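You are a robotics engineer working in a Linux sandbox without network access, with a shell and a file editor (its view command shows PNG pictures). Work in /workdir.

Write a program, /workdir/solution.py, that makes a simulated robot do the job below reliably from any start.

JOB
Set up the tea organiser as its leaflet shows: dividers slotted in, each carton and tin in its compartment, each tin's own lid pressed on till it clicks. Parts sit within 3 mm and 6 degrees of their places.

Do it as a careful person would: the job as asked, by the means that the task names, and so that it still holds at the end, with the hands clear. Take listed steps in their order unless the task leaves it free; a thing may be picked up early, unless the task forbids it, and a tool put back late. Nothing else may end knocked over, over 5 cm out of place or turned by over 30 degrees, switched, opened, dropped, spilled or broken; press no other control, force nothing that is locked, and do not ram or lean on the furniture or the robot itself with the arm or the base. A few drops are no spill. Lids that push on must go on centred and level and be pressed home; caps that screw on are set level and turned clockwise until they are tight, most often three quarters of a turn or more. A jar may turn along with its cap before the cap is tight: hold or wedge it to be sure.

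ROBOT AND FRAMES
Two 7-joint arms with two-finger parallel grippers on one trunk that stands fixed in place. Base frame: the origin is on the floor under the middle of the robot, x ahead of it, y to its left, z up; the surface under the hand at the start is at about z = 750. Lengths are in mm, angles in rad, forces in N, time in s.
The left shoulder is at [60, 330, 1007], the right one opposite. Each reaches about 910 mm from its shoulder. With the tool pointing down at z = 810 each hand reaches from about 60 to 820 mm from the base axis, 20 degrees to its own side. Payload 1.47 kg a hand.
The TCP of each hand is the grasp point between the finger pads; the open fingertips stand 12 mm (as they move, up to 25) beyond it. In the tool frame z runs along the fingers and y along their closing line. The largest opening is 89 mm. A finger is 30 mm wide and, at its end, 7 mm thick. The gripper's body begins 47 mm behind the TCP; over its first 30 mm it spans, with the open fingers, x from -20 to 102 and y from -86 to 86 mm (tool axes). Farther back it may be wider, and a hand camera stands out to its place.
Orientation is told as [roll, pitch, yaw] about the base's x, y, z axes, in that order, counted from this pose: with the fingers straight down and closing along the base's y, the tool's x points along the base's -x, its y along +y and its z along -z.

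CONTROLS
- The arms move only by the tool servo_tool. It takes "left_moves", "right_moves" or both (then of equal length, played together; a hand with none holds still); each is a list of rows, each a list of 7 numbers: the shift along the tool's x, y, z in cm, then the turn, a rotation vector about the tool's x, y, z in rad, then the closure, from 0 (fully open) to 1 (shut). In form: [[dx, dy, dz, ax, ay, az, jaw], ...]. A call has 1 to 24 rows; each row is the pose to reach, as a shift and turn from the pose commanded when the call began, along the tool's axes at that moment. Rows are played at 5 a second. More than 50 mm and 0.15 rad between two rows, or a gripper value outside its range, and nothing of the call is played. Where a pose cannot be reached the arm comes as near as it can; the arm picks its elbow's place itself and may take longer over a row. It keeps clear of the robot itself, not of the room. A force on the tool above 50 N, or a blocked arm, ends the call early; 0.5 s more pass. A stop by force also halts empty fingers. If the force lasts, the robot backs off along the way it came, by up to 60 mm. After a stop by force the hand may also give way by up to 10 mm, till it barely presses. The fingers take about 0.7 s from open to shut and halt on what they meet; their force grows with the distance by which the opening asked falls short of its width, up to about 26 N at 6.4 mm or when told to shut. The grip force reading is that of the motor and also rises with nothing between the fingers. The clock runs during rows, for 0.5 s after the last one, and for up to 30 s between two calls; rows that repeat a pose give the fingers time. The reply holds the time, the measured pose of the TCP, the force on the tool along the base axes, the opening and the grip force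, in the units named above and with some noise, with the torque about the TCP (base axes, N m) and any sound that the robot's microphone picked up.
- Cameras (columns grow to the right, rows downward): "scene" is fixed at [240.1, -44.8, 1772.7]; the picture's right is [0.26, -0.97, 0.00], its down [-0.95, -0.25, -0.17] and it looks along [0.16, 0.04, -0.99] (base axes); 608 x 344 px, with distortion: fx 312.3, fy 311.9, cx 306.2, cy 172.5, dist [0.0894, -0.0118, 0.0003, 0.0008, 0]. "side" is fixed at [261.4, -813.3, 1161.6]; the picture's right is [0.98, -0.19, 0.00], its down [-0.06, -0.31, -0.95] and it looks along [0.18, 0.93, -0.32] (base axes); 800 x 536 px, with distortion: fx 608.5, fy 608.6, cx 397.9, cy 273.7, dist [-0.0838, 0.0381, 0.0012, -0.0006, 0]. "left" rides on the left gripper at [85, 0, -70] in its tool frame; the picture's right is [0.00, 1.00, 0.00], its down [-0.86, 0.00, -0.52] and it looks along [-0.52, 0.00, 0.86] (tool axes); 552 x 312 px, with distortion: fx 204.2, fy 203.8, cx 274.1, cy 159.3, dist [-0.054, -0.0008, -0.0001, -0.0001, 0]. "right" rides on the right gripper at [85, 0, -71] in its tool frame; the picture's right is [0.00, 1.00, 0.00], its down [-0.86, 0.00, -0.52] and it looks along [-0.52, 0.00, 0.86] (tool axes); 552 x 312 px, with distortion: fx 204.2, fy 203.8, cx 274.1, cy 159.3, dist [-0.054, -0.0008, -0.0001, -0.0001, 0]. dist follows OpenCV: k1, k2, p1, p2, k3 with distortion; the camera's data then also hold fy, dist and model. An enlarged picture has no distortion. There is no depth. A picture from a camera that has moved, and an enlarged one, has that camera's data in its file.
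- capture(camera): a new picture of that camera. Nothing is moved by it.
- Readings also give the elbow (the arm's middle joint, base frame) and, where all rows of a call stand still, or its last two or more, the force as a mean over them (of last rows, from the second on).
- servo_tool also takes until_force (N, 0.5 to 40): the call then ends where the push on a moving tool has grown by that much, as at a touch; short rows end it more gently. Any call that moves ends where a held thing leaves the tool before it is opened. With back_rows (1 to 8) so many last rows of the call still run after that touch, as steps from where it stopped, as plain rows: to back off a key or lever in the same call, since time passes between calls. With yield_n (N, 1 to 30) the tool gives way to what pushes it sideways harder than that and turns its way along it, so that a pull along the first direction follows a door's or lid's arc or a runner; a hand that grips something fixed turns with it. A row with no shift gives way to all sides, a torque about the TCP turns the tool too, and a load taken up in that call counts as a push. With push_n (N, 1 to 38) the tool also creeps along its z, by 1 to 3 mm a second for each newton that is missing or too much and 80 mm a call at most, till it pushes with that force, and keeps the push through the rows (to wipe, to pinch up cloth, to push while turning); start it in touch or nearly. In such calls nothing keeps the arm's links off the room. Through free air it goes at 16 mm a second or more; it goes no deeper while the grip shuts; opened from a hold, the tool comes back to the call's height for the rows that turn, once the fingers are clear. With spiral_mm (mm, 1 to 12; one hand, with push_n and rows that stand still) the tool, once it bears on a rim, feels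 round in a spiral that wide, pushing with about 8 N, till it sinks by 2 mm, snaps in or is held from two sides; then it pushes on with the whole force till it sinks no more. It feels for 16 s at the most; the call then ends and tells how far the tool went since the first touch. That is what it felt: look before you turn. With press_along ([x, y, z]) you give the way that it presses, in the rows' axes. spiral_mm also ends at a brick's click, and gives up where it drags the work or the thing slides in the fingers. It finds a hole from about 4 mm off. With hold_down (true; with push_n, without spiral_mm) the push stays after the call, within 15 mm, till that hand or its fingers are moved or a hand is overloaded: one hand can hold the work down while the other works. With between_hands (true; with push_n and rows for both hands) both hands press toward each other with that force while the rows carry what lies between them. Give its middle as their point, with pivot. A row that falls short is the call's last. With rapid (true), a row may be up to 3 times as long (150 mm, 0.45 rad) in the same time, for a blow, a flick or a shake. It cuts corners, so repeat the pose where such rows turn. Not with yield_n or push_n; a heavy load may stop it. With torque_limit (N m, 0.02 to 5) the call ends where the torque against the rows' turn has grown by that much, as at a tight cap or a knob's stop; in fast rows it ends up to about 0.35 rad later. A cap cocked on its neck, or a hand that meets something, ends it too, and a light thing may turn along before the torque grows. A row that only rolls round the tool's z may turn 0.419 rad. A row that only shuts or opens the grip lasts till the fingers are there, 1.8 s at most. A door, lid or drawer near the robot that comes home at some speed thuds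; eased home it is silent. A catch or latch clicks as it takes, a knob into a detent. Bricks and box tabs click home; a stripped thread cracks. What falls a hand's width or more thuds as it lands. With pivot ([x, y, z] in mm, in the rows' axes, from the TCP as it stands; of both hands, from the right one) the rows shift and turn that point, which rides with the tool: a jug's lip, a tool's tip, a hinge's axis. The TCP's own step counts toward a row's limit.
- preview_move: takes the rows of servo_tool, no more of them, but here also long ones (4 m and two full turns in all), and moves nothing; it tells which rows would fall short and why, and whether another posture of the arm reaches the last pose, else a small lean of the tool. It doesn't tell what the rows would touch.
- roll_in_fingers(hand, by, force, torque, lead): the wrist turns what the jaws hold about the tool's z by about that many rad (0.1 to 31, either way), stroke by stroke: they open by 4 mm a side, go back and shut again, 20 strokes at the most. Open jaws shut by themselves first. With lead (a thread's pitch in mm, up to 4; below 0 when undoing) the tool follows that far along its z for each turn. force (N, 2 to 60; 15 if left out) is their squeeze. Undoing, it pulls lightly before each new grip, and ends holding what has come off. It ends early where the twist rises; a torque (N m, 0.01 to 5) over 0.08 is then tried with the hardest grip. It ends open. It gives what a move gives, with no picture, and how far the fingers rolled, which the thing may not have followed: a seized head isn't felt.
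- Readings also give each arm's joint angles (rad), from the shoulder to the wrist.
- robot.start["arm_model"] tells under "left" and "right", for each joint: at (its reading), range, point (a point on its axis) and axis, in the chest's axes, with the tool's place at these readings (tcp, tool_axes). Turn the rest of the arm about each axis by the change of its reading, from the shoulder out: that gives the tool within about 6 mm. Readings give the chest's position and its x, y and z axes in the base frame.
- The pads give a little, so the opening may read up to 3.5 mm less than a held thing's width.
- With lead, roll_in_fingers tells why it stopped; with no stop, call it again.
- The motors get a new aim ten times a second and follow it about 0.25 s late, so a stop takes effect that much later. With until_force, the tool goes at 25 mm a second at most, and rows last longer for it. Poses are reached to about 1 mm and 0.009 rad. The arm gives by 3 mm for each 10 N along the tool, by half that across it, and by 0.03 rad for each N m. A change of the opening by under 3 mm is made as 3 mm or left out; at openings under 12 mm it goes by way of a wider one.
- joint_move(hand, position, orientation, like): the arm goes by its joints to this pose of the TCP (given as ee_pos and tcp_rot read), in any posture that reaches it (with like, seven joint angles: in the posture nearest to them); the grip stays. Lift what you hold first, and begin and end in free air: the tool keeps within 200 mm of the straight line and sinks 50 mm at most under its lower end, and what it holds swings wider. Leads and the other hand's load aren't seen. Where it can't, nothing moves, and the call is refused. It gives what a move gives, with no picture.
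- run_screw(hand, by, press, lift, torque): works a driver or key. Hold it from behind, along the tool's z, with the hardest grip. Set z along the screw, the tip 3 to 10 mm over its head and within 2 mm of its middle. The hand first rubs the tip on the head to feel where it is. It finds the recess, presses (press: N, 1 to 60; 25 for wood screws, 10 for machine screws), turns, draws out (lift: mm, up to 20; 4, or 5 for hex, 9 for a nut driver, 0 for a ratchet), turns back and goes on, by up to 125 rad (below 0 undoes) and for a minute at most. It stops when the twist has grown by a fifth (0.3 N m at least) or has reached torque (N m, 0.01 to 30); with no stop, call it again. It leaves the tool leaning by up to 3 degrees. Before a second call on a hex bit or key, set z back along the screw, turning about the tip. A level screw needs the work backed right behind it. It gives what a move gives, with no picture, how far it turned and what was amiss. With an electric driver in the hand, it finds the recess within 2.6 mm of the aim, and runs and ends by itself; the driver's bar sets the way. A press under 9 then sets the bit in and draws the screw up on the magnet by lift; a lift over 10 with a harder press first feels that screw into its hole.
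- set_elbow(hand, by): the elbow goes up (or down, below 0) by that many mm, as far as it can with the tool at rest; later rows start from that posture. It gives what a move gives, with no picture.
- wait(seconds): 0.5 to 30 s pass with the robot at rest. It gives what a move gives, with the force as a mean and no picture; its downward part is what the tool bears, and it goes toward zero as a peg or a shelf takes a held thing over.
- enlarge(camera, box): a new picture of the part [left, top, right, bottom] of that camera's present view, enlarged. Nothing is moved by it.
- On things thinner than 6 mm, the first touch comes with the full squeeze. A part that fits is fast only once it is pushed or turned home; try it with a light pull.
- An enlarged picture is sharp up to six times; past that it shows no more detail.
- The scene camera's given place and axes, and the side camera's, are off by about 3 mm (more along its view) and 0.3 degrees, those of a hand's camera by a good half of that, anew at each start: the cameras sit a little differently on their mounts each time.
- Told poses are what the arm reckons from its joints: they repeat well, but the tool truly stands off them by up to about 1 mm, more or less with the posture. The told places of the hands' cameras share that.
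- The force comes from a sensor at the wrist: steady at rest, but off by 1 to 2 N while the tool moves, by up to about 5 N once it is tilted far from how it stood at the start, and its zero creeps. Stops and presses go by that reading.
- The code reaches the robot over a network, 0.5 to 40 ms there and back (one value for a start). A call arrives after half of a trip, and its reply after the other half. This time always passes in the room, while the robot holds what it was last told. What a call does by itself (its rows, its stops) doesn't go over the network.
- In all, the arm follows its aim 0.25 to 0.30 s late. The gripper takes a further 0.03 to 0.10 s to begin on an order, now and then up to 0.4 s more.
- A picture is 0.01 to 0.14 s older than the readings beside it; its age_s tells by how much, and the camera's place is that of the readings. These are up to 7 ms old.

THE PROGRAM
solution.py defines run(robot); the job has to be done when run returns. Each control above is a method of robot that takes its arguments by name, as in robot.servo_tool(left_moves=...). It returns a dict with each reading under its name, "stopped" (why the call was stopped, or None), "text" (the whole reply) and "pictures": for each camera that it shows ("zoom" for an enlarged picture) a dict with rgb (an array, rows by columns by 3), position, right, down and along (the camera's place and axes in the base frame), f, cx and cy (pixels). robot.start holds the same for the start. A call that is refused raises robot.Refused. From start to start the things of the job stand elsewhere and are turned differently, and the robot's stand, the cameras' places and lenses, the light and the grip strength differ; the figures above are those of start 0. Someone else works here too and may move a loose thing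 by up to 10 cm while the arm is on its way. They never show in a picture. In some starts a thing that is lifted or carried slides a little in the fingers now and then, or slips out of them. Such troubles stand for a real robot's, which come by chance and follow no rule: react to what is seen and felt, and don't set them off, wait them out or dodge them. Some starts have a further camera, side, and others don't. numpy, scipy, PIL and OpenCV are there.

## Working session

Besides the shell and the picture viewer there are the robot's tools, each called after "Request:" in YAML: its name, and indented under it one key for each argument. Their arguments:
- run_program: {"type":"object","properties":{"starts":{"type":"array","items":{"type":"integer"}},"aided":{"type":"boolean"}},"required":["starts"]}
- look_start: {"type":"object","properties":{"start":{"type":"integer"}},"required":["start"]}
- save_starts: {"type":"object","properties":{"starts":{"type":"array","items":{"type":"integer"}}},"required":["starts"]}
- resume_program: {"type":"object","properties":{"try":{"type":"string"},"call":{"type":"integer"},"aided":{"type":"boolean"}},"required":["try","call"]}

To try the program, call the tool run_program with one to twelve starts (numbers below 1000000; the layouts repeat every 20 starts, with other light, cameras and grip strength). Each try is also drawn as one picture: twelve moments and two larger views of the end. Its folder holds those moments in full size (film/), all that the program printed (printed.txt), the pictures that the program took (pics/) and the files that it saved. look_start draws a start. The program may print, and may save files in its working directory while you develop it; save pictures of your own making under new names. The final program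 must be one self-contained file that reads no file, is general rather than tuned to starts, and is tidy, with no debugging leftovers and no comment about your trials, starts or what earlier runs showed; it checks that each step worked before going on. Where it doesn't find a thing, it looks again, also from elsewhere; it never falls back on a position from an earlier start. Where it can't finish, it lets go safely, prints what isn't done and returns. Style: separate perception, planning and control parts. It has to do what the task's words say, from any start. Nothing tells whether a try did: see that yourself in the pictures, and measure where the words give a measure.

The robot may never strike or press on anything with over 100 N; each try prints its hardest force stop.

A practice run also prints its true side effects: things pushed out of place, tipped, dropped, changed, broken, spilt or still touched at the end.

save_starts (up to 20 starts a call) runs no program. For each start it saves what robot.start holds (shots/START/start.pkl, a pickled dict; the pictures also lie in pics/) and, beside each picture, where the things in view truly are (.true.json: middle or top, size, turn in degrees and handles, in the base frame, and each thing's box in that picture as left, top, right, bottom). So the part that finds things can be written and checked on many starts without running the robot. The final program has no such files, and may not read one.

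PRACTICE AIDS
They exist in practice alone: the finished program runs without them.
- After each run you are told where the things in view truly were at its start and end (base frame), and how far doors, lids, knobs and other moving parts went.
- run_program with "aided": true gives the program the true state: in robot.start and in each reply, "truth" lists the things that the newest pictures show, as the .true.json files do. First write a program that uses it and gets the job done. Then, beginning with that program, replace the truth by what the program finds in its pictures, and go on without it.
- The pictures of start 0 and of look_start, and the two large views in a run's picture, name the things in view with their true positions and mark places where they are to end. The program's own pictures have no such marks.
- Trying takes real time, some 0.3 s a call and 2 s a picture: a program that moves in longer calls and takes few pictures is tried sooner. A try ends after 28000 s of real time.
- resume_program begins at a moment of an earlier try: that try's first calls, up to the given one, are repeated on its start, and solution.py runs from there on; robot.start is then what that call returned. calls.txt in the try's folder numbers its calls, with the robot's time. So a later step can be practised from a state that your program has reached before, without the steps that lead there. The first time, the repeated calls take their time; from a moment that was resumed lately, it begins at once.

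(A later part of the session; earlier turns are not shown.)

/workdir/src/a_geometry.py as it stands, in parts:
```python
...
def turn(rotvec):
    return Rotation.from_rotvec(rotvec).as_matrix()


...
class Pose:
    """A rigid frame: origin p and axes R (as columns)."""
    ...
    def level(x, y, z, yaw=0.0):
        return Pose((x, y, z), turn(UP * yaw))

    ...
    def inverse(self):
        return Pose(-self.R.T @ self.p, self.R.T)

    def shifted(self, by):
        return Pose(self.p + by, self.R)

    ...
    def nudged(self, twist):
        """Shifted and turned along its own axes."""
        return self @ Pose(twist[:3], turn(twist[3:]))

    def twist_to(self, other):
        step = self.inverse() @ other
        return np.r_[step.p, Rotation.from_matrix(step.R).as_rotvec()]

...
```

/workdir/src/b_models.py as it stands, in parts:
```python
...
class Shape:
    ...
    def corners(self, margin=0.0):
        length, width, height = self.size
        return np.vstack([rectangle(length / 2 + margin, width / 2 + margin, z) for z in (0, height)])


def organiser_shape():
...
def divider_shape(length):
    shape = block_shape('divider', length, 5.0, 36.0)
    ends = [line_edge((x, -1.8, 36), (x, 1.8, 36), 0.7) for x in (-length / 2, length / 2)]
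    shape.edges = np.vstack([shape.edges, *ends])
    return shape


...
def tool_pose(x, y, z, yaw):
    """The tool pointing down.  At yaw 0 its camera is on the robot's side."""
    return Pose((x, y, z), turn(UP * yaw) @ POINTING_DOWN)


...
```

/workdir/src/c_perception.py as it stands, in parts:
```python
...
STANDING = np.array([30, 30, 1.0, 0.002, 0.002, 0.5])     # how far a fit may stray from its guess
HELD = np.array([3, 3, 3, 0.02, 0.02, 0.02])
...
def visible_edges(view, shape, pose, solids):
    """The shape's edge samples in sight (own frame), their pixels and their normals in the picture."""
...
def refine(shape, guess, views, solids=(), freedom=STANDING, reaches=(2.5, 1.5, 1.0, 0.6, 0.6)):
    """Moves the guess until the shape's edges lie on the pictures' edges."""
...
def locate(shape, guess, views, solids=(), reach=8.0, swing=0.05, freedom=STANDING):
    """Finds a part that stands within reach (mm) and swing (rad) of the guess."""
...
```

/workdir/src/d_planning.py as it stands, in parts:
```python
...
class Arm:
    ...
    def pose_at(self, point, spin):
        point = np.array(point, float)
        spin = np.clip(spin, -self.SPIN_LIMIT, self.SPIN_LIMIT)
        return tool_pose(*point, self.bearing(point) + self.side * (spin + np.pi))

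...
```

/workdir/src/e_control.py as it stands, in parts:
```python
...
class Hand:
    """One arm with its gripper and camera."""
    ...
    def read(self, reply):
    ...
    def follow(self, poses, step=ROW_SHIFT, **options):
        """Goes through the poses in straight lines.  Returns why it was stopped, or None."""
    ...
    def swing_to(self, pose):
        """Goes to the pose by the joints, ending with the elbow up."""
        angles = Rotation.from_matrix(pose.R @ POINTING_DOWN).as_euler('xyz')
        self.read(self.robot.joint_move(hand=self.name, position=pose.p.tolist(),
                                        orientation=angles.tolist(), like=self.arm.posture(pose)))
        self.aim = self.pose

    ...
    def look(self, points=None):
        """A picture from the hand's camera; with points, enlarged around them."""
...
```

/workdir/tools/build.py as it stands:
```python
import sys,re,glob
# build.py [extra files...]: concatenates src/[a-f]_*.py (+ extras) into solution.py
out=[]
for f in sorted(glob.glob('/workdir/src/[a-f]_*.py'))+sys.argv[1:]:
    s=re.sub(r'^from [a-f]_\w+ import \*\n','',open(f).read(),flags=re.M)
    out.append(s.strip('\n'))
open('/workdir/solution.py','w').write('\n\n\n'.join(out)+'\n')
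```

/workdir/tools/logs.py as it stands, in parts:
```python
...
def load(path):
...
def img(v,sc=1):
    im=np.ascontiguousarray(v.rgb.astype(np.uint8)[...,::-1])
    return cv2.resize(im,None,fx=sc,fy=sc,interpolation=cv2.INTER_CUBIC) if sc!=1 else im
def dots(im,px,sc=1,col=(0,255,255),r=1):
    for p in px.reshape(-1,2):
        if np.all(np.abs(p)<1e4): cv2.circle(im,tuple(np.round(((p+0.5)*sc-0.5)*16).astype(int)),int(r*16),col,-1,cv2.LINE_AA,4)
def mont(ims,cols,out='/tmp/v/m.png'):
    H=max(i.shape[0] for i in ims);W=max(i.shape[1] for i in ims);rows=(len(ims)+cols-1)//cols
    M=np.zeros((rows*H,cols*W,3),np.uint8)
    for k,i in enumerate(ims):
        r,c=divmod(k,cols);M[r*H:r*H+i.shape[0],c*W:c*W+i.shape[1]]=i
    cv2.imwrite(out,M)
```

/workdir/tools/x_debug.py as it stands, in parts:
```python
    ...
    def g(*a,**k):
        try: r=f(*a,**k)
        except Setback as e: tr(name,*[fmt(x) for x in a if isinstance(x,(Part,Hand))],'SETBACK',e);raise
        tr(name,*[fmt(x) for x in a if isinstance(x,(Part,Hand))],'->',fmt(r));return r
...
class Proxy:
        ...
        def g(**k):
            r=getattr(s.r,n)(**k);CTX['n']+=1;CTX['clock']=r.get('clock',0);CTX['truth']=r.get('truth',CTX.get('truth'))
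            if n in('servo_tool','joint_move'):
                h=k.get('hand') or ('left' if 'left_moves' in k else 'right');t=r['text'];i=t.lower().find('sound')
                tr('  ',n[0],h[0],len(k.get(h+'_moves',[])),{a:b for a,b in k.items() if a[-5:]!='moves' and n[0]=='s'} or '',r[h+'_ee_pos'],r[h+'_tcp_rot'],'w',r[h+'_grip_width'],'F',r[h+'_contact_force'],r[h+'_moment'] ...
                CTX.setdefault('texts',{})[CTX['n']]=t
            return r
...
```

```bash
cd /workdir && sed -n '/calibrate right/,$p' runs/009_start0/trace.txt | grep -v ' find ' | cut -c1-230; python3 - <<'E'
import sys;sys.path.insert(0,'/workdir/tools')
from logs import *
V,T=load('runs/009_start0/log.pkl')
print([(v.call,v.tag) for v in V])
mont([img(v) for v in V[-12:]],3)
E
```

```text
33 t0 calibrate right -> 
33 t0 find_front -> True
33 t0 survey -> None
33 t0 plan long divider(347.2 -39.7 754.0|90.79 t0.00) -> plan R room 6.6/20.0 grip(-10.5 0.0 43.1|-0.00 t0.00)
34 t94    s r 5  [346.3, -49.4, 909.0] [-0.002, 0.007, 1.581] w 88.8 F [-0.1, -0.1, 0.1] [0.01, -0.01, 0.0] el 1305  
35 t0 sight long divider(347.8 -39.3 754.0|90.60 t0.00) -> fit(347.8 -39.3 754.3|90.60 t0.01) s0.98 n147
35 t0 watch right long divider(347.8 -39.3 754.0|90.60 t0.00) -> True
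36 t96    s r 2  [346.6, -49.4, 909.1] [0.0, 0.007, 1.581] w 14.4 F [-0.1, -0.1, 0.1] [0.01, -0.01, 0.0] el 1305  
37 t100    s r 2 {'until_force': 4.0} [346.7, -48.9, 824.8] [0.0, 0.007, 1.581] w 14.4 F [-0.1, 0.0, 0.2] [0.0, 0.0, 0.01] el 1298  
38 t0 sight long divider(347.7 -36.9 754.0|90.57 t0.00) -> fit(347.7 -36.9 754.1|90.57 t0.01) s0.85 n108
38 t0 watch right long divider(347.7 -36.9 754.0|90.57 t0.00) -> True
38 t0 approach long divider(347.7 -36.9 754.0|90.57 t0.00) -> right plan R room 6.6/20.0 grip(-10.5 0.0 43.1|-0.00 t0.00)
39 t101    s r 3  [348.3, -47.7, 825.0] [0.002, -0.002, 1.576] w 14.4 F [-0.1, -0.1, 0.0] [0.0, -0.01, 0.0] el 1298  
40 t103    s r 1 {'until_force': 4.0} [348.2, -47.4, 797.1] [0.002, -0.002, 1.578] w 14.4 F [-0.2, -0.1, 0.0] [0.01, -0.01, 0.0] el 1294  
41 t104    s r 2  [348.1, -47.4, 797.2] [0.002, -0.002, 1.581] w 4.8 F [-0.4, -0.1, 0.3] [0.01, -0.03, 0.0] el 1294  
41 t104 take long dividerNone -> right plan R room 6.6/20.0 grip(-10.5 0.0 43.1|-0.00 t0.00)
42 t106    s r 10  [471.9, -32.1, 925.6] [0.0, -0.002, 1.438] w 4.8 F [0.1, -0.1, 0.1] [0.0, 0.02, 0.0] el 1286  
44 t0 locate_held -> fit(471.8 -20.9 889.5|82.48 t5.08) s0.99 n111
44 t0 sight organiser(472.2 -22.8 750.0|-97.82 t0.00) -> fit(472.2 -22.8 749.9|-97.82 t0.01) s0.96 n373
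44 t0 aim_at_seat right long dividerNone -> (471.6 -30.8 831.9|82.22 t4.97) 2.14
45 t108    s r 3  [471.2, -30.8, 926.0] [-0.028, 0.084, 1.428] w 4.8 F [-0.2, -0.2, -0.2] [0.01, -0.02, 0.0] el 1283  
46 t112    s r 3 {'until_force': 4.0} [471.3, -30.7, 831.8] [-0.028, 0.086, 1.428] w 4.8 F [-0.1, -0.5, -0.2] [-0.02, 0.01, 0.0] el 1267  
48 t0 locate_held -> fit(472.0 -23.2 794.8|81.88 t0.24) s1.00 n111
48 t0 sight organiser(472.3 -23.1 750.0|-97.81 t0.00) -> fit(472.3 -23.1 749.6|-97.81 t0.08) s1.00 n247
48 t0 aim_at_seat right long dividerNone -> (471.5 -30.6 832.0|82.26 t5.11) 0.79
49 t114    s r 3  [471.5, -30.2, 832.0] [-0.028, 0.084, 1.44] w 4.8 F [-0.1, 0.0, 0.0] [-0.01, -0.01, 0.0] el 1267  
50 t115    s r 3  [471.7, -30.5, 832.2] [-0.031, 0.082, 1.431] w 4.8 F [-0.1, -0.1, -0.1] [0.01, -0.01, 0.0] el 1266  
51 t116    s r 3  [470.9, -30.8, 831.7] [-0.033, 0.079, 1.433] w 4.8 F [-0.1, -0.2, -0.2] [0.03, -0.01, 0.0] el 1267  
53 t0 locate_held -> fit(472.1 -23.2 794.9|82.21 t0.37) s1.00 n112
53 t0 sight organiser(472.6 -21.8 750.0|-97.74 t0.00) -> fit(472.6 -21.8 749.9|-97.74 t0.08) s0.98 n248
53 t0 aim_at_seat right long dividerNone -> (471.5 -29.2 831.8|82.32 t5.19) 1.42
54 t118    s r 3  [471.9, -29.5, 831.9] [-0.033, 0.089, 1.43] w 4.8 F [-0.1, 0.1, -0.1] [-0.02, 0.0, 0.0] el 1267  
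55 t119    s r 3  [471.6, -29.0, 832.0] [-0.033, 0.086, 1.435] w 4.8 F [-0.1, -0.1, -0.1] [0.0, 0.0, 0.01] el 1267  
56 t120    s r 3  [471.4, -29.1, 831.5] [-0.023, 0.085, 1.435] w 4.8 F [-0.1, 0.0, -0.1] [0.0, 0.0, 0.0] el 1266  
58 t0 locate_held -> fit(472.0 -21.0 794.7|82.23 t0.44) s1.00 n111
58 t0 sight organiser(472.4 -20.6 750.0|-97.71 t0.00) -> fit(472.4 -20.6 749.7|-97.71 t0.08) s0.98 n247
58 t0 aim_at_seat right long dividerNone -> (471.5 -28.7 831.8|82.38 t5.17) 0.46
59 t122    s r 3  [471.4, -28.9, 831.6] [-0.035, 0.086, 1.435] w 4.8 F [-0.2, -0.2, -0.1] [0.03, -0.02, 0.01] el 1266  
60 t123    s r 3  [471.2, -28.8, 832.1] [-0.035, 0.082, 1.433] w 4.8 F [-0.2, -0.1, -0.2] [0.01, -0.03, 0.0] el 1267  
61 t124    s r 3  [471.5, -28.6, 831.8] [-0.028, 0.087, 1.435] w 4.8 F [-0.2, 0.0, 0.0] [-0.01, -0.02, 0.0] el 1266  
63 t0 locate_held -> fit(472.5 -20.9 794.7|82.28 t0.16) s0.99 n111
63 t0 sight organiser(472.6 -20.3 750.0|-97.67 t0.00) -> fit(472.6 -20.3 749.6|-97.67 t0.08) s1.00 n246
63 t0 aim_at_seat right long dividerNone -> (471.5 -28.1 832.0|82.40 t5.21) 0.59
64 t126    s r 3  [471.8, -28.1, 832.5] [-0.028, 0.084, 1.436] w 4.8 F [0.0, -0.1, -0.3] [0.01, 0.0, 0.0] el 1266  
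65 t127    s r 3  [471.5, -27.8, 831.6] [-0.031, 0.085, 1.442] w 4.8 F [0.0, -0.1, -0.2] [0.0, 0.01, 0.0] el 1266  
66 t129    s r 3  [471.6, -28.1, 831.8] [-0.035, 0.088, 1.428] w 4.8 F [0.0, 0.0, -0.2] [-0.01, 0.01, 0.0] el 1266  
68 t0 locate_held -> fit(472.7 -20.6 794.8|81.94 t0.29) s0.99 n111
68 t0 sight organiser(472.7 -20.0 750.0|-97.67 t0.00) -> fit(472.7 -20.0 749.4|-97.67 t0.08) s1.00 n247
68 t0 aim_at_seat right long dividerNone -> (471.8 -27.7 832.0|82.38 t5.22) 0.75
69 t130    s r 3  [472.5, -27.6, 832.7] [-0.024, 0.082, 1.44] w 4.8 F [-0.3, -0.1, -0.2] [0.0, -0.04, 0.0] el 1266  
70 t131    s r 3  [470.6, -28.4, 831.1] [-0.032, 0.084, 1.437] w 4.8 F [-0.1, -0.3, 0.0] [0.03, -0.01, 0.0] el 1267  
71 t133    s r 3  [472.2, -27.0, 833.0] [-0.033, 0.091, 1.429] w 4.8 F [-0.2, -0.1, -0.2] [0.01, -0.02, 0.0] el 1266  
72 t134    s r 24 {'until_force': 4.0} [472.2, -27.4, 826.8] [-0.033, 0.094, 1.429] w 4.8 F [-0.3, -0.2, 0.8] [-0.11, 0.0, -0.01] el 1264 stopped in row 7 (right hand): the force on the tool changed by as much as was asked; the co
72 t134 put right long dividerNone SETBACK it does not go in
72 t134 run SETBACK it does not go in
[(0, ''), (0, ''), (2, ''), (3, ''), (6, 'overview'), (9, 'overview'), (13, 'overview'), (16, 'overview'), (18, 'calibrate'), (20, 'calibrate'), (22, 'calibrate'), (24, 'calibrate'), (27, 'calibrate'), (29, 'calibrate'), (31, 'calibrate'), (33, 'calibrate'), (35, 'watch'), (38, 'watch'), (43, 'aim_at_seat'), (44, 'aim_at_seat'), (47, 'aim_at_seat'), (48, 'aim_at_seat'), (52, 'aim_at_seat'), (53, 'aim_at_seat'), (57, 'aim_at_seat'), (58, 'aim_at_seat'), (62, 'aim_at_seat'), (63, 'aim_at_seat'), (67, 'aim_at_seat'), (68, 'aim_at_seat')]
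```

View /tmp/v/m.png

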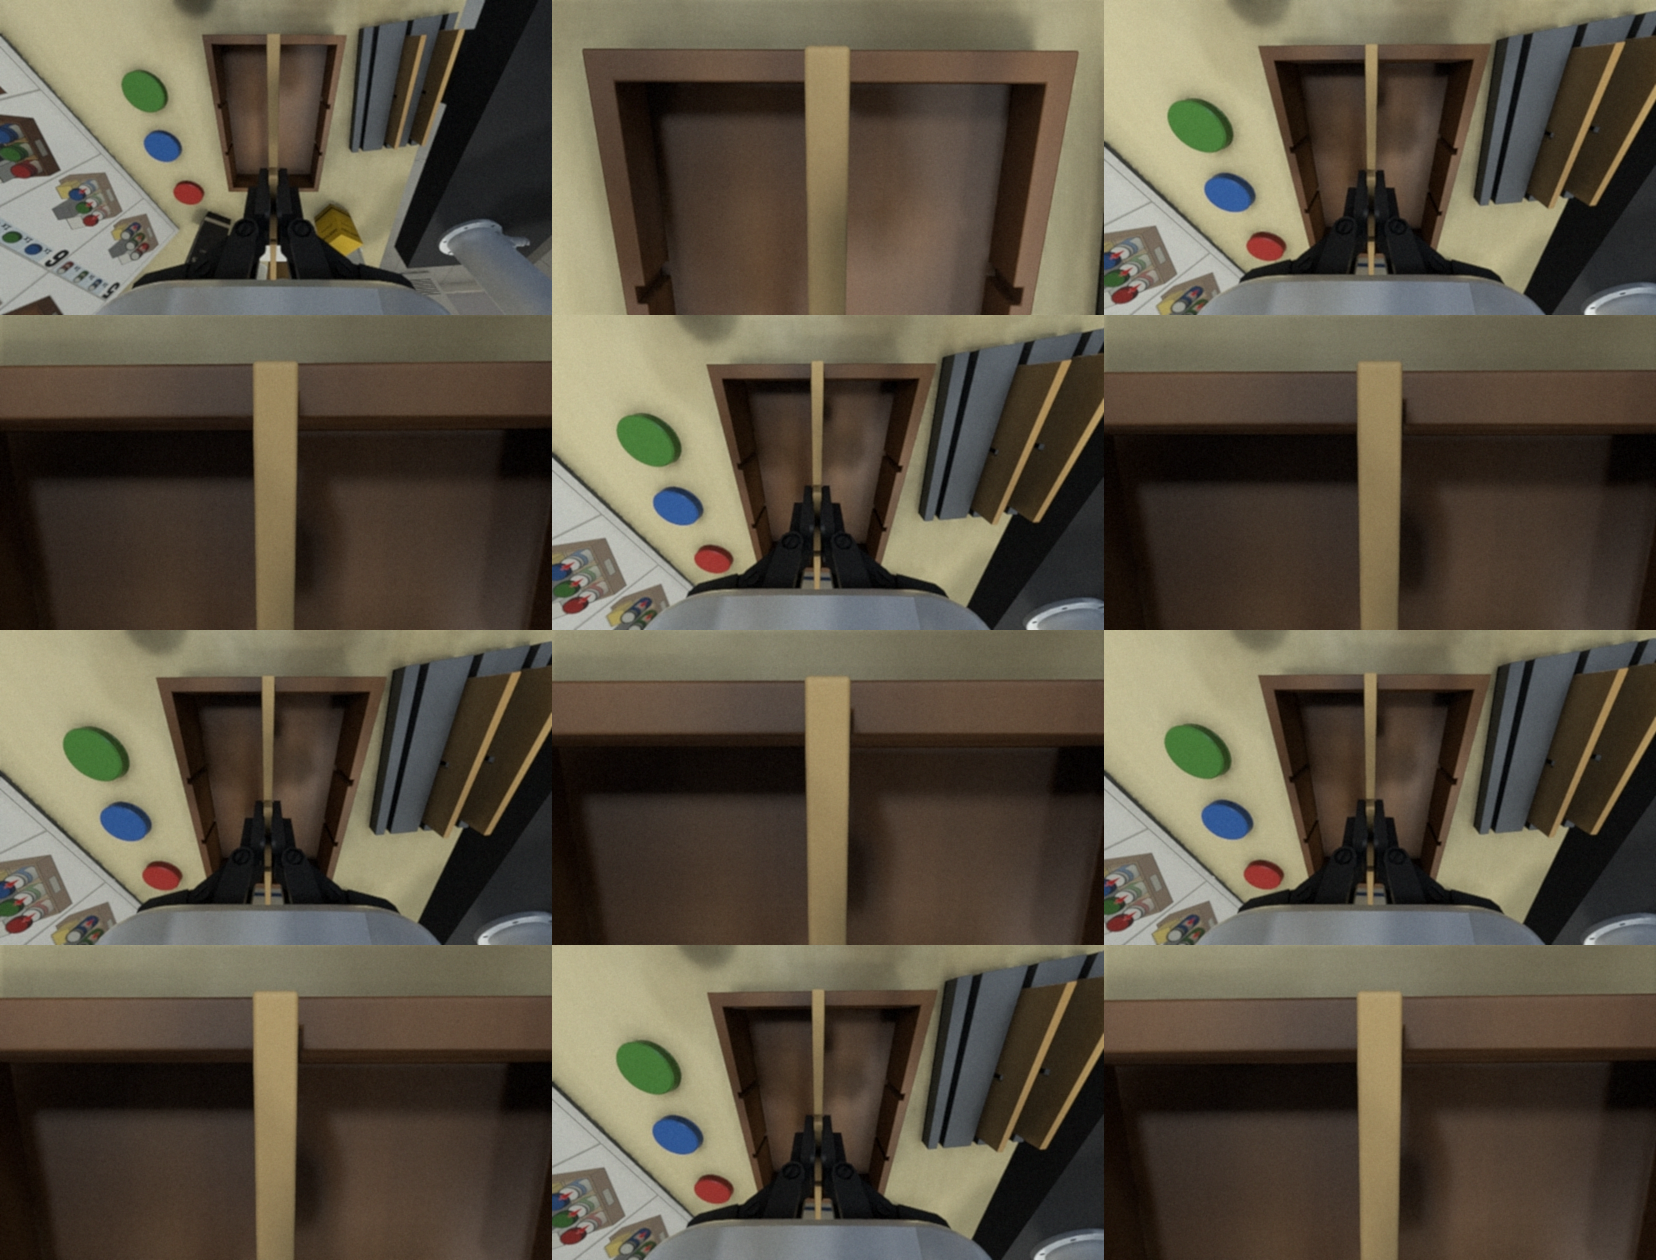

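```bash
cd /workdir && cat > tools/x_motion.py <<'E'
def run(robot):
    np.set_printoptions(precision=2,suppress=True,linewidth=200)
    f=open('out.txt','w')
    L,R=Hand(robot,'left'),Hand(robot,'right')
    for h in (L,R): h.swing_to(h.arm.pose_at(h.arm.rest,-2.4))
    h=R;G=tool_pose(472,-30,900,1.44);h.swing_to(G);h.aim=G
    def rep(tag):
        e=G.twist_to(h.pose);print(tag,e[:3],e[3:]*1000,np.array(h.reply['right_joint angles'])*1000,file=f)
    rep('swing')
    h.follow([G]*3);rep('rest')
    rng=np.random.default_rng(0)
    for name,amp in (('z6',[0,0,6,0,0,0]),('z30',[0,0,30,0,0,0]),('small',[3,3,3,.02,.02,.02]),('big',[20,20,20,.075,.075,.075])):
        for k in range(5):
            tw=np.array(amp)*rng.choice([-1,1],6)
            h.follow([G.nudged(tw),G,G]);rep(name)
        h.read(robot.wait(seconds=2));rep('wait')
    for k in range(5):
        tw=np.array([20,20,20,.075,.075,.075])*rng.choice([-1,1],6)
        h.follow([G.nudged(tw)]*2);h.follow([G]);rep('two calls')
    for k in range(5):
        tw=np.array([20,20,20,.075,.075,.075])*rng.choice([-1,1],6)
        h.follow([G.nudged(tw)]*2);h.follow([G],rapid=True);rep('rapid')
    for k in range(4):
        h.follow([G.nudged(np.array([20,20,20,.075,.075,.075])*rng.choice([-1,1],6))]*2);h.swing_to(G);h.aim=G;rep('joint')
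    for ax in range(6):
        for k in range(1,9):
            tw=np.zeros(6);tw[ax]=k*(0.25 if ax<3 else 0.0025)
            h.follow([G.nudged(tw)]);rep('ax%d %.4f'%(ax,tw[ax]))
        h.follow([G.nudged([10,10,10,.05,.05,.05]),G,G]);rep('back')
E
python3 tools/build.py tools/x_motion.py
```

```text
(no output)
```

Request:
run_program:
  starts: [0]
  aided: true

```text
start 0: the program ran to its end; ended at 119 s after 110 calls; force stops 0; side effects: none; picture: runs/010_start0/film.png
truly, at the start (base frame, mm): tea organiser middle [472.0, -23.0, 771.0], turned -98.0 degrees; long divider middle [348.0, -39.0, 772.0], turned -89.0 degrees; short divider middle [278.0, -40.0, 772.0], turned -89.0 degrees; short divider middle [313.0, -39.0, 772.0], turned -89.0 degrees; red tea tin middle [396.0, -194.0, 783.0], turned -86.0 degrees; green tea tin middle [315.0, -190.0, 783.0], turned -168.0 degrees; blue tea tin middle [541.0, -197.0, 783.0], turned -113.0 degrees; sugar carton middle [502.0, 164.0, 794.0], turned -9.0 degrees; stirrer carton middle [625.0, 188.0, 806.0], turned 51.0 degrees; sweetener carton middle [382.0, 199.0, 784.0], turned 140.0 degrees; red tin lid middle [647.0, 96.0, 755.0], turned 58.0 degrees; green tin lid middle [636.0, -85.0, 755.0], turned -6.0 degrees; blue tin lid middle [650.0, -4.0, 755.0], turned 99.0 degrees; large paper cup middle [343.0, 340.0, 796.0], turned -43.0 degrees; medium paper cup middle [503.0, 315.0, 789.0], turned -70.0 degrees; small paper cup middle [610.0, 290.0, 780.0], turned 98.0 degrees
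truly, at the end (base frame, mm): tea organiser middle [472.0, -23.0, 771.0], turned -98.0 degrees; long divider middle [348.0, -39.0, 772.0], turned -89.0 degrees; short divider middle [278.0, -40.0, 772.0], turned -89.0 degrees; short divider middle [313.0, -39.0, 772.0], turned -89.0 degrees; red tea tin middle [396.0, -194.0, 783.0], turned -86.0 degrees; green tea tin middle [315.0, -190.0, 783.0], turned -168.0 degrees; blue tea tin middle [541.0, -197.0, 783.0], turned -113.0 degrees; sugar carton middle [502.0, 164.0, 794.0], turned -9.0 degrees; stirrer carton middle [625.0, 188.0, 806.0], turned 51.0 degrees; sweetener carton middle [382.0, 199.0, 784.0], turned 140.0 degrees; red tin lid middle [647.0, 96.0, 755.0], turned 58.0 degrees; green tin lid middle [636.0, -85.0, 755.0], turned -6.0 degrees; blue tin lid middle [650.0, -4.0, 755.0], turned 99.0 degrees; divider stand middle [313.0, -39.0, 757.0], turned -89.0 degrees; small paper cup middle [338.0, 460.0, 780.0], turned -43.0 degrees; large paper cup middle [343.0, 340.0, 796.0], turned -43.0 degrees
```

```bash
cd /workdir && cat $(ls -d runs/*_start0 | tail -1)/out.txt | sed 's/  */ /g; s/\. / /g; s/\.\]/]/g' | cut -c1-120
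```

```text
swing [ 0.19 -0.13 0.4 ] [ 2 2 -3] [ 616 202 16 1991 -7 948 2334]
rest [ 0.37 -0.25 0.2 ] [ 2 2 -3] [ 614 202 16 1991 -7 948 2332]
z6 [-0.27 0.24 0 ] [ 2 2 -3] [ 616 202 16 1991 -7 949 2334]
z6 [ 0.56 -0.38 0.1 ] [ 2 2 -3] [ 614 202 16 1990 -7 949 2332]
z6 [ 0.22 0.17 -0.1 ] [ 2 2 -3] [ 616 202 16 1991 -7 949 2334]
z6 [0.03 0.2 0 ] [ 2 2 -3] [ 616 202 16 1991 -7 949 2334]
z6 [ 0.13 0.19 -0.1 ] [ 2 2 -3] [ 614 202 17 1991 -7 949 2334]
wait [ 0.11 0.09 -0.1 ] [ 2 2 -3] [ 614 202 16 1991 -7 949 2334]
z30 [0.07 0.5 0 ] [ 2 2 -3] [ 614 201 17 1991 -7 949 2335]
z30 [ 0.21 0.07 -0.2 ] [ 2 2 -3] [ 613 202 19 1991 -9 949 2334]
z30 [ 0.4 -0.05 -0.3 ] [ 2 2 -3] [ 611 201 21 1991 -9 949 2334]
z30 [-0.3 0.04 -0.2 ] [ 2 2 -3] [ 611 202 21 1990 -9 949 2335]
z30 [ 0.19 -0.13 0 ] [ 2 2 -3] [ 609 202 23 1991 -9 949 2334]
wait [ 0.09 -0.11 0 ] [ 2 2 -3] [ 609 202 23 1990 -9 949 2334]
small [ 0.3 -0.04 0 ] [ 2 2 -2] [ 609 201 23 1991 -9 948 2335]
small [ 0.27 -0.24 0.1 ] [ 0 4 -2] [ 609 204 23 1990 -9 951 2335]
small [ 0.38 -0.15 -0.1 ] [-0 -5 -0] [ 606 199 23 1997 0 942 2330]
small [0.04 0.3 0 ] [ 4 3 -0.01] [ 609 201 23 1993 -10 948 2340]
small [ 0.24 0.27 -0.1 ] [-0 -2 -2] [ 607 201 23 1993 -3 948 2332]
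wait [ 0.13 0.19 -0.2 ] [-0 -2 -2] [ 607 201 23 1993 -3 948 2332]
big [ 0.03 0.2 -0.2 ] [ 0 -2 4] [ 606 199 24 1993 -3 946 2337]
big [0.41 0.05 0 ] [ 2.01 -3.99 5 ] [ 606 199 24 1997 -3 944 2337]
big [-0.41 -0.05 0 ] [-3 -3 -0] [ 604 202 26 1991 0 948 2330]
big [-0.31 -0.06 0.2 ] [-2 3 -2] [ 607 206 24 1986 -9 953 2337]
big [-0.25 0.44 -0.1 ] [ 2 -4 -2] [ 606 199 26 1995 -3 944 2334]
wait [-0.13 0.52 0 ] [ 2 -4 -2] [ 606 199 26 1997 -3 944 2334]
two calls [-0.62 0.69 0 ] [-2 -0 2] [ 607 202 24 1991 -3 949 2337]
two calls [-0.51 -0.03 0.4 ] [ 2 -2 -2] [ 606 202 26 1993 -7 946 2334]
two calls [ 0.73 0.21 -0.3 ] [ 4 -0 0] [ 606 197 24 1997 -10 944 2337]
two calls [-0.22 -0.17 -0.3 ] [ 0 2 -2] [ 604 204 28 1988 -9 951 2335]
two calls [0.03 0.2 0.5 ] [ 4 -2 -1] [ 602 199 28 1997 -9 941 2337]
rapid [-0.2 0.03 0.3 ] [0 0 0] [ 600 202 30 1990 -7 949 2337]
rapid [-0.35 -0.36 -0.2 ] [-4 2 2] [ 600 206 31 1984 -7 956 2337]
rapid [-0.32 -0.16 -0.1 ] [ 2 -2 0] [ 599 202 31 1991 -9 946 2337]
rapid [0.03 0.2 0.2 ] [ 2 -0 -1] [ 597 201 37 1995 -10 944 2339]
rapid [-0.59 -0.63 -0.9 ] [ 2 -2 2] [ 590 201 42 1990 -10 948 2339]
joint [-0.19 0.13 -0.5 ] [ 2 -1 2] [ 590 201 42 1993 -10 946 2340]
joint [0.25 0.37 0.6 ] [-2 -0 2] [ 590 202 42 1993 -9 948 2340]
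joint [-0.5 0.07 -0.9 ] [3 0.01 4 ] [ 592 201 42 1991 -14 948 2346]
joint [-0.44 -0.25 0.3 ] [-3 -0 2] [ 586 206 44 1986 -7 953 2337]
ax0 0.2500 [-0.27 0.24 0.7 ] [-3 -0 -0] [ 586 204 44 1988 -9 951 2337]
ax0 0.5000 [-0.27 0.24 0.7 ] [-3 -0 -0] [ 586 204 44 1988 -9 951 2337]
ax0 0.7500 [ 0.94 -0.53 0.5 ] [-3 -0 2] [ 586 204 44 1990 -9 951 2335]
ax0 1.0000 [ 0.84 -0.51 0.5 ] [-3 -0 -0] [ 586 204 44 1990 -9 951 2335]
ax0 1.2500 [ 0.84 -0.51 0.5 ] [-3 -0 -0] [ 586 204 44 1990 -9 951 2335]
ax0 1.5000 [ 0.84 -0.51 0.5 ] [-3 -0 -0] [ 586 204 44 1990 -9 951 2335]
ax0 1.7500 [ 0.85 -0.41 0.5 ] [-3 -0 -0] [ 586 204 44 1990 -9 951 2335]
ax0 2.0000 [ 2.21 -0.09 0.6 ] [-3 -0 -0] [ 585 199 44 1995 -9 949 2334]
back [ 0.28 -0.14 0.2 ] [ 0 2 -2] [ 588 202 44 1990 -12 949 2339]
ax1 0.2500 [0.41 0.05 0.4 ] [ 0 2 -2] [ 588 202 44 1991 -14 949 2339]
ax1 0.5000 [ 0.4 -0.05 0.3 ] [ 0 2 -2] [ 588 202 44 1991 -14 949 2339]
ax1 0.7500 [ 0.4 -0.05 0.4 ] [ 0 2 -2] [ 588 202 44 1991 -14 949 2339]
ax1 1.0000 [-0.5 1.58 0.2 ] [ 0 2 -3] [ 590 201 45 1993 -14 948 2340]
ax1 1.2500 [-0.41 1.47 0.1 ] [ 0 2 -2] [ 590 201 45 1993 -14 949 2340]
ax1 1.5000 [-0.31 1.45 0.2 ] [ 0 2 -2] [ 590 201 44 1993 -14 949 2340]
ax1 1.7500 [-0.41 1.47 0.1 ] [ 0 2 -2] [ 590 201 45 1993 -14 949 2340]
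ax1 2.0000 [-0.31 1.45 0.2 ] [ 0 2 -2] [ 590 201 45 1993 -14 949 2340]
back [-0.07 -0.5 0 ] [2 4 2] [ 590 204 42 1988 -14 951 2342]
ax2 0.2500 [-0.04 -0.3 0.3 ] [-0 4 2] [ 590 204 42 1990 -14 951 2342]
ax2 0.5000 [-0.04 -0.3 0.2 ] [2 4 2] [ 590 204 42 1990 -14 951 2342]
ax2 0.7500 [-0.11 -0.09 1.1 ] [-0 4 2] [ 590 206 42 1990 -14 948 2342]
ax2 1.0000 [-0.13 -0.19 1 ] [2 4 2] [ 590 206 42 1990 -14 948 2342]
ax2 1.2500 [-0.13 -0.19 1 ] [2 4 2] [ 590 206 42 1990 -14 948 2344]
ax2 1.5000 [-0.11 -0.09 1 ] [2 4 2] [ 590 206 42 1990 -14 948 2342]
ax2 1.7500 [-0.11 -0.09 1 ] [2 4 2] [ 590 206 42 1990 -14 948 2342]
ax2 2.0000 [-0.01 -0.1 2.3 ] [-0 4 2] [ 590 206 42 1991 -14 946 2344]
back [-0.62 -0.12 -0.4 ] [ 5 -0 -0] [ 592 201 42 1993 -16 944 2342]
ax3 0.0025 [-0.51 -0.03 -0.3 ] [ 5 -0 -0] [ 592 201 42 1993 -16 944 2342]
ax3 0.0050 [-0.51 -0.03 -0.3 ] [ 5 -0 -0] [ 592 201 42 1993 -16 944 2342]
ax3 0.0075 [-0.51 -0.03 -0.3 ] [ 5 -0 -0] [ 592 201 42 1993 -16 944 2342]
ax3 0.0100 [-0.51 -0.03 -0.3 ] [ 5 -0 -0] [ 592 201 42 1993 -16 944 2342]
ax3 0.0125 [-0.48 0.16 -0.2 ] [14 -4 0.03] [ 593 195 42 2004 -19 932 2346]
ax3 0.0150 [-0.5 0.07 -0.3 ] [14 -4 0.03] [ 592 195 42 2004 -19 932 2346]
ax3 0.0175 [-0.5 0.07 -0.3 ] [14 -4 0.03] [ 592 195 42 2004 -19 932 2346]
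ax3 0.0200 [-0.5 0.07 -0.3 ] [14 -4 0.03] [ 592 195 42 2004 -19 932 2346]
back [-0.08 -0.59 -0.4 ] [ 2 -0 -0] [ 588 202 42 1990 -10 949 2339]
ax4 0.0025 [-0.05 -0.4 -0.3 ] [ 2 -0 -0] [ 588 202 42 1991 -10 948 2339]
ax4 0.0050 [-0.07 -0.5 -0.4 ] [ 2 -0 -0] [ 588 202 42 1990 -10 948 2339]
ax4 0.0075 [-0.26 -0.47 -0.2 ] [-3 10 0.01] [ 592 209 42 1977 -17 965 2344]
ax4 0.0100 [-0.18 -0.58 -0.4 ] [-3 10 0.01] [ 592 209 42 1977 -17 965 2344]
ax4 0.0125 [-0.18 -0.58 -0.4 ] [-3 10 0.01] [ 592 209 42 1977 -17 965 2344]
ax4 0.0150 [-0.18 -0.58 -0.4 ] [-3 10 0.01] [ 592 209 42 1977 -17 965 2344]
ax4 0.0175 [-0.36 -0.46 -0.3 ] [ 0 19 -0] [ 595 213 42 1974 -28 970 2353]
ax4 0.0200 [-0.26 -0.47 -0.4 ] [ 0 19 -0] [ 595 211 42 1974 -26 970 2353]
back [-0.55 -0.33 -0.2 ] [ 2.99 -4 -2.99] [ 590 201 42 1995 -10 942 2335]
ax5 0.0025 [-0.51 -0.03 -0.1 ] [ 2.99 -4 -2.99] [ 590 201 42 1995 -10 942 2335]
ax5 0.0050 [-0.44 -0.25 -0.2 ] [-5 -0.01 6 ] [ 588 206 42 1984 -7 955 2340]
ax5 0.0075 [-0.52 -0.13 -0.1 ] [-5 -0.01 6 ] [ 590 206 42 1986 -7 955 2340]
ax5 0.0100 [-0.52 -0.13 -0.1 ] [-5 -0.01 6 ] [ 590 206 42 1986 -7 955 2340]
ax5 0.0125 [-0.52 -0.13 -0.1 ] [-5 -0.03 14 ] [ 590 206 40 1986 -5 955 2349]
ax5 0.0150 [-0.52 -0.13 -0.1 ] [-5 -0.03 14 ] [ 590 206 40 1986 -5 955 2349]
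ax5 0.0175 [-0.52 -0.13 -0.1 ] [-5 -0.03 14 ] [ 590 206 40 1986 -5 955 2349]
ax5 0.0200 [-0.53 -0.23 -0.1 ] [-5 -0.03 14 ] [ 590 206 40 1986 -5 955 2349]
back [-0.39 -0.65 -0.5 ] [-2 -2 -0] [ 590 204 42 1988 -7 951 2335]
```

```bash
cd /workdir && cat > tools/x_motion.py <<'E'
def run(robot):
    np.set_printoptions(precision=2,suppress=True,linewidth=200)
    f=open('out.txt','w')
    L,R=Hand(robot,'left'),Hand(robot,'right')
    for h in (L,R): h.swing_to(h.arm.pose_at(h.arm.rest,-2.4))
    h=R;G=tool_pose(472.3,-50.2,880.1,1.44);h.swing_to(G);h.aim=G
    sh=organiser_shape();O=Pose.level(472,-23,750,np.radians(-97.8));ref=[]
    def rep(tag):
        v=h.look(O@sh.corners(4));fit=locate(sh,O,[v],reach=4.0,freedom=np.array([30,30,30,.1,.1,.1]));fit=refine(sh,fit.pose,[v],freedom=np.array([30,30,30,.1,.1,.1]),reaches=(.6,.6))
        cam=fit.pose.inverse()@v.camera
        if not ref: ref.append(h.pose@h.mount@cam.inverse())
        true=ref[0]@cam@h.mount.inverse()
        def d(p): return np.r_[p.p-G.p].round(2),(Rotation.from_matrix(p.R@G.R.T).as_rotvec()*1000).round(1)
        print(tag,'true',*d(true),'read',*d(h.pose),file=f)
    rep('swing')
    rng=np.random.default_rng(0)
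    for name,amp,n in (('z6',[0,0,6,0,0,0],4),('xyz',[4,4,4,0,0,0],6),('rot',[0,0,0,.03,.03,.03],6),('yaw',[0,0,0,0,0,.05],4)):
        for k in range(n):
            s=rng.choice([-1,1],6);tw=np.array(amp)*s*rng.uniform(0.8,1.2,6)
            h.follow([G.nudged(tw),G,G]);rep(name+''.join('+-'[int(x<0)] for x in tw if x))
    for k in range(1,11): h.follow([G.shifted([0.3*k,0,0])]*2);rep('x%.1f'%(0.3*k))
    for k in range(1,11): h.follow([Pose(G.p,turn([0,0,0.003*k])@G.R)]*2);rep('yaw%d'%(3*k))
    for k in range(1,11): h.follow([Pose(G.p,turn([0.003*k,0,0])@G.R)]*2);rep('roll%d'%(3*k))
    for k in range(1,7): h.follow([G.shifted([0,0,-4*k])]*2);rep('down%d'%(4*k))
E
python3 tools/build.py tools/x_motion.py
```

```text
(no output)
```

Request:
run_program:
  starts: [0]
  aided: true

```text
start 0: the program ran to its end; ended at 79 s after 116 calls; force stops 0; side effects: none; picture: runs/011_start0/film.png
truly, at the start (base frame, mm): tea organiser middle [472.0, -23.0, 771.0], turned -98.0 degrees; long divider middle [348.0, -39.0, 772.0], turned -89.0 degrees; short divider middle [278.0, -40.0, 772.0], turned -89.0 degrees; short divider middle [313.0, -39.0, 772.0], turned -89.0 degrees; red tea tin middle [396.0, -194.0, 783.0], turned -86.0 degrees; green tea tin middle [315.0, -190.0, 783.0], turned -168.0 degrees; blue tea tin middle [541.0, -197.0, 783.0], turned -113.0 degrees; sugar carton middle [502.0, 164.0, 794.0], turned -9.0 degrees; stirrer carton middle [625.0, 188.0, 806.0], turned 51.0 degrees; sweetener carton middle [382.0, 199.0, 784.0], turned 140.0 degrees; red tin lid middle [647.0, 96.0, 755.0], turned 58.0 degrees; green tin lid middle [636.0, -85.0, 755.0], turned -6.0 degrees; blue tin lid middle [650.0, -4.0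, 755.0], turned 99.0 degrees; large paper cup middle [343.0, 340.0, 796.0], turned -43.0 degrees; medium paper cup middle [503.0, 315.0, 789.0], turned -70.0 degrees; small paper cup middle [610.0, 290.0, 780.0], turned 98.0 degrees
truly, at the end (base frame, mm): tea organiser middle [472.0, -23.0, 771.0], turned -98.0 degrees; long divider middle [348.0, -39.0, 772.0], turned -89.0 degrees; short divider middle [278.0, -40.0, 772.0], turned -89.0 degrees; short divider middle [313.0, -39.0, 772.0], turned -89.0 degrees; red tea tin middle [396.0, -194.0, 783.0], turned -86.0 degrees; green tea tin middle [315.0, -190.0, 783.0], turned -168.0 degrees; blue tea tin middle [541.0, -197.0, 783.0], turned -113.0 degrees; sugar carton middle [502.0, 164.0, 794.0], turned -9.0 degrees; stirrer carton middle [625.0, 188.0, 806.0], turned 51.0 degrees; sweetener carton middle [382.0, 199.0, 784.0], turned 140.0 degrees; red tin lid middle [647.0, 96.0, 755.0], turned 58.0 degrees; green tin lid middle [636.0, -85.0, 755.0], turned -6.0 degrees; blue tin lid middle [650.0, -4.0, 755.0], turned 99.0 degrees; divider stand middle [313.0, -39.0, 757.0], turned -89.0 degrees; small paper cup middle [338.0, 460.0, 780.0], turned -43.0 degrees; large paper cup middle [343.0, 340.0, 796.0], turned -43.0 degrees
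```

```bash
cd /workdir && cat $(ls -d runs/*_start0 | tail -1)/out.txt | sed 's/  */ /g; s/\. / /g; s/\.\]/]/g; s/\[ /[/g; s/ \]/]/g' | cut -c1-120
```

```text
swing true [0.1 -0.2 0.2] [-2 0.3 3] read [0.1 -0.2 0.2] [-2 0.3 3]
z6+ true [-0.52 -0.11 0.31] [-2.3 -0.9 3.2] read [-0.4 -0.2 0.4] [-2 0.3 5]
z6- true [0.26 0.07 0.19] [-2 -1 3.3] read [0.4 0.1 0.2] [-2 0.3 5]
z6- true [-0.67 -0.05 -0.05] [-1.8 -0.8 3.5] read [-0.4 0.1 0] [-2 0.3 5]
z6- true [-0.2 0.1 0.11] [-1.7 -0.3 3.4] read [0 0.3 0.1] [-2 0.3 5]
xyz--+ true [-0.34 -0.36 -0.13] [-1.9 -0.2 3.2] read [-0.2 -0.2 -0.1] [-2 0.3 5]
xyz-+- true [-0.07 -0 0.07] [-1.7 -0.1 3.2] read [0.1 0.2 0.1] [-2 0.3 5]
xyz+-+ true [0.12 -0.25 0.29] [-1.8 0 3.4] read [0.2 -0.5 0.2] [-2 0.3 5]
xyz+++ true [0.12 -0.44 -0.02] [-2 -0.1 3.2] read [0.2 -0.6 -0.1] [-2 0.3 5]
xyz--- true [0.05 -0.26 -0.16] [-1.9 -0.5 3.2] read [0.2 -0.5 -0.3] [-2 0.3 5]
xyz--- true [-0.23 0.49 -0.19] [-2.2 -0.8 3.2] read [0.2 0.4 -0.1] [-2 0.3 5]
rot++- true [-0.23 0.45 0.12] [-5.2 0.3 -1.7] read [0.2 0.4 0.2] [-2.7 2.4 -0]
rot--- true [0.06 0.21 0.18] [2.1 -3.4 1.5] read [0.5 0.1 0.3] [3.7 -2.5 3]
rot+-+ true [-0.01 0.02 0.16] [1.8 -3.9 -0.2] read [0.4 0 0.3] [3.8 -1.5 1]
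rot++- true [-0.33 -0.29 0.08] [-4.2 -4.6 -0] read [-0.1 -0.2 0.1] [-4.4 -2.5 2]
rot--- true [-0.33 0.26 0.2] [2.7 -3.7 0.4] read [-0.1 0.3 0.2] [3.7 -2.5 2]
rot+++ true [-0.56 0.1 0.27] [-3 -3 -3.6] read [-0.3 0.2 0.3] [-2.2 -1.7 -2]
yaw- true [-0.56 0.13 0.3] [-3 -2.8 -2.7] read [-0.3 0.2 0.3] [-2.2 -1.7 -2]
yaw+ true [-0.48 0.04 0.26] [-3 -2.5 1.9] read [-0.3 0.1 0.3] [-2.1 -0.7 3]
yaw+ true [-0.55 -0.03 0.22] [-3.5 -3.1 0.1] read [-0.3 0 0.3] [-2.2 -1.7 2]
yaw- true [-0.55 -0.01 0.22] [-3.2 -2.7 -0.3] read [-0.3 0.1 0.3] [-2.2 -1.7 2]
x0.3 true [-0.56 0 0.21] [-3.1 -2.7 -0.2] read [-0.3 0.1 0.3] [-2.2 -1.7 2]
x0.6 true [0.43 0.27 0.24] [-3.2 -3 -0.6] read [0.8 0.3 0.4] [-2.2 -1.7 2]
x0.9 true [0.38 0.24 0.23] [-3.2 -3.1 -0.6] read [0.7 0.3 0.4] [-2.2 -1.7 2]
x1.2 true [0.42 0.23 0.24] [-3.1 -2.9 -0.5] read [0.7 0.3 0.4] [-2.2 -1.7 2]
x1.5 true [1.75 -0.52 0.24] [-2.9 -2.4 -0.5] read [2 -0.5 0.4] [-2.2 -1.7 2]
x1.8 true [1.61 -0.5 0.25] [-3 -2.6 -0.2] read [1.9 -0.4 0.4] [-2.2 -1.7 2]
x2.1 true [1.62 -0.48 0.25] [-2.9 -2.4 -0.3] read [2 -0.4 0.4] [-2.2 -1.7 2]
x2.4 true [1.64 -0.48 0.24] [-3 -2.2 -0.2] read [1.9 -0.4 0.4] [-2.2 -1.7 2]
x2.7 true [2.69 -0.23 0.27] [-3 -2.4 -0.4] read [2.9 -0.5 0.4] [-2.2 -1.7 2]
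x3.0 true [2.64 -0.23 0.27] [-3 -2.4 -0.5] read [2.8 -0.5 0.4] [-2.2 -1.7 2]
yaw3 true [-0.01 -0.07 -0.01] [-3.3 -2.1 -0.2] read [0.1 -0.2 -0.1] [-2.2 -1.7 2]
yaw6 true [0.04 -0.13 0.04] [-3.3 -2.9 -0.4] read [0.3 -0.3 0] [-2.2 -1.7 2]
yaw9 true [0.09 -0.12 0.02] [-3.2 -2.3 8.4] read [0.3 -0.3 0] [-2.2 -1.7 11]
yaw12 true [0.11 -0.14 0.03] [-3.2 -2.3 8.5] read [0.3 -0.3 0] [-2.2 -1.7 11]
yaw15 true [0.1 -0.13 0.02] [-3.2 -2.4 8.5] read [0.3 -0.3 0] [-2.2 -1.7 11]
yaw18 true [-0.03 -0.09 0.03] [-3.2 -3.2 17.2] read [0.3 -0.3 0] [-2.2 -1.7 19]
yaw21 true [-0.05 -0.09 0.02] [-3.4 -3.4 17.1] read [0.3 -0.3 0] [-2.2 -1.7 19]
yaw24 true [-0.06 -0.13 0.03] [-3.2 -3.5 17.2] read [0.3 -0.3 0] [-2.2 -1.7 19]
yaw27 true [-0 -0.1 0.06] [-3.4 -3.2 25.9] read [0.3 -0.3 -0.1] [-2.1 -0.8 28]
yaw30 true [0.03 -0.12 0.07] [-3.4 -3 25.8] read [0.3 -0.3 -0.1] [-2.1 -0.8 28]
roll3 true [0.08 -0.34 -0] [5.4 -0.5 -4.4] read [0.3 -0.5 -0.1] [5.2 1.3 -3]
roll6 true [0.04 -0.29 -0] [5.6 -0.2 -4.1] read [0.3 -0.4 -0.1] [6.2 1.2 -2]
roll9 true [0.12 -0.29 0.02] [5.5 0.3 -4] read [0.3 -0.4 -0.1] [6.2 1.2 -2]
roll12 true [0.09 -0.26 0.01] [5.4 0 -4.1] read [0.3 -0.4 -0.1] [6.2 1.2 -2]
roll15 true [0.08 -0.44 0.08] [13.9 1.9 -4.1] read [0.3 -0.5 -0.1] [14.5 3.1 -4]
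roll18 true [0.07 -0.44 0.04] [13.8 1.8 -3.9] read [0.3 -0.5 -0.1] [14.5 3.1 -4]
roll21 true [0.09 -0.42 0.05] [13.8 2.1 -4] read [0.3 -0.5 -0.1] [14.5 3.1 -4]
roll24 true [-0.05 -0.61 -0] [24.6 -4.6 -3.8] read [0.2 -0.7 -0.1] [25.8 -3.4 -2]
roll27 true [-0.01 -0.6 -0.01] [24.9 -4.7 -3.8] read [0.2 -0.6 -0.1] [25.8 -3.4 -2]
roll30 true [0.02 -0.58 0.01] [24.7 -4.5 -3.9] read [0.2 -0.6 -0.1] [25.8 -3.4 -2]
down4 true [0.23 -0.26 -3.68] [2.5 -2.7 -4.4] read [0.6 -0.5 -3.9] [3 -0.4 -4]
down8 true [-0.37 -0.38 -7.92] [2.3 -1.3 -4.7] read [-0.2 -0.4 -8.1] [3 -0.4 -4]
down12 true [-0.15 -0.25 -12.2] [2.7 -0.7 -4.5] read [-0.2 -0.3 -12.1] [3 -0.4 -4]
down16 true [-0.25 -0.13 -16.16] [2.2 -3.2 -4.7] read [0.1 -0.4 -16.1] [3 -0.4 -4]
down20 true [-0.17 -0.14 -20.11] [2 -2.6 -4.9] read [0.1 -0.3 -19.9] [3 -0.4 -4]
down24 true [-0.07 -0.15 -23.99] [2 -2.4 -4.8] read [0.2 -0.1 -24] [3 -0.4 -4]
```

```bash
cd /workdir && python3 - <<'E'
import sys;sys.path.insert(0,'/workdir/tools')
from logs import *
V,T=load('runs/009_start0/log.pkl');sh=divider_shape(196.)
ims=[]
for v,P in ((V[16],Pose.level(347.8,-39.3,754.3,np.radians(90.6))),(V[17],Pose.level(347.8,-39.3,754.3,np.radians(90.6)))):
    im=img(v,2);_,px,_=visible_edges(v,sh,P,[]);dots(im,px,2);ims.append(im)
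    print(locate(sh,P,[v]).pose.p,refine(sh,P,[v]).pose.p,refine(sh,P,[v],freedom=STANDING*(1,1,.01,1,1,1)).pose.p)
vs=V[18:20];g=vs[0].tool@Pose(*vs[0].load)
for v in vs:
    im=img(v,2);_,px,_=visible_edges(v,sh,g,[]);dots(im,px,2);ims.append(im)
for w in (vs,vs[:1],vs[1:]):
  for fr in (HELD,HELD*(1,1,.002,.02,.005,1)):
    f=refine(sh,g,w,freedom=fr);print(g.twist_to(f.pose),f.support)
mont(ims,2)
E
```

```text
[347.772 -39.351 754.42 ] [347.772 -39.351 754.42 ] [347.772 -39.315 754.3  ]
[347.617 -36.916 754.491] [347.633 -39.167 754.452] [347.645 -39.173 754.3  ]
[-0.513  0.286  0.238 -0.     0.    -0.002] 0.5
[-0.514  0.21   0.    -0.     0.    -0.003] 0.3888888888888889
[-0.567  0.247  0.172 -0.    -0.    -0.002] 0.5
[-0.575  0.268  0.    -0.     0.    -0.002] 0.4444444444444444
[ 0.     0.222  0.233 -0.     0.001 -0.002] 0.45454545454545453
[ 1.009  0.331  0.    -0.     0.    -0.001] 0.25
```

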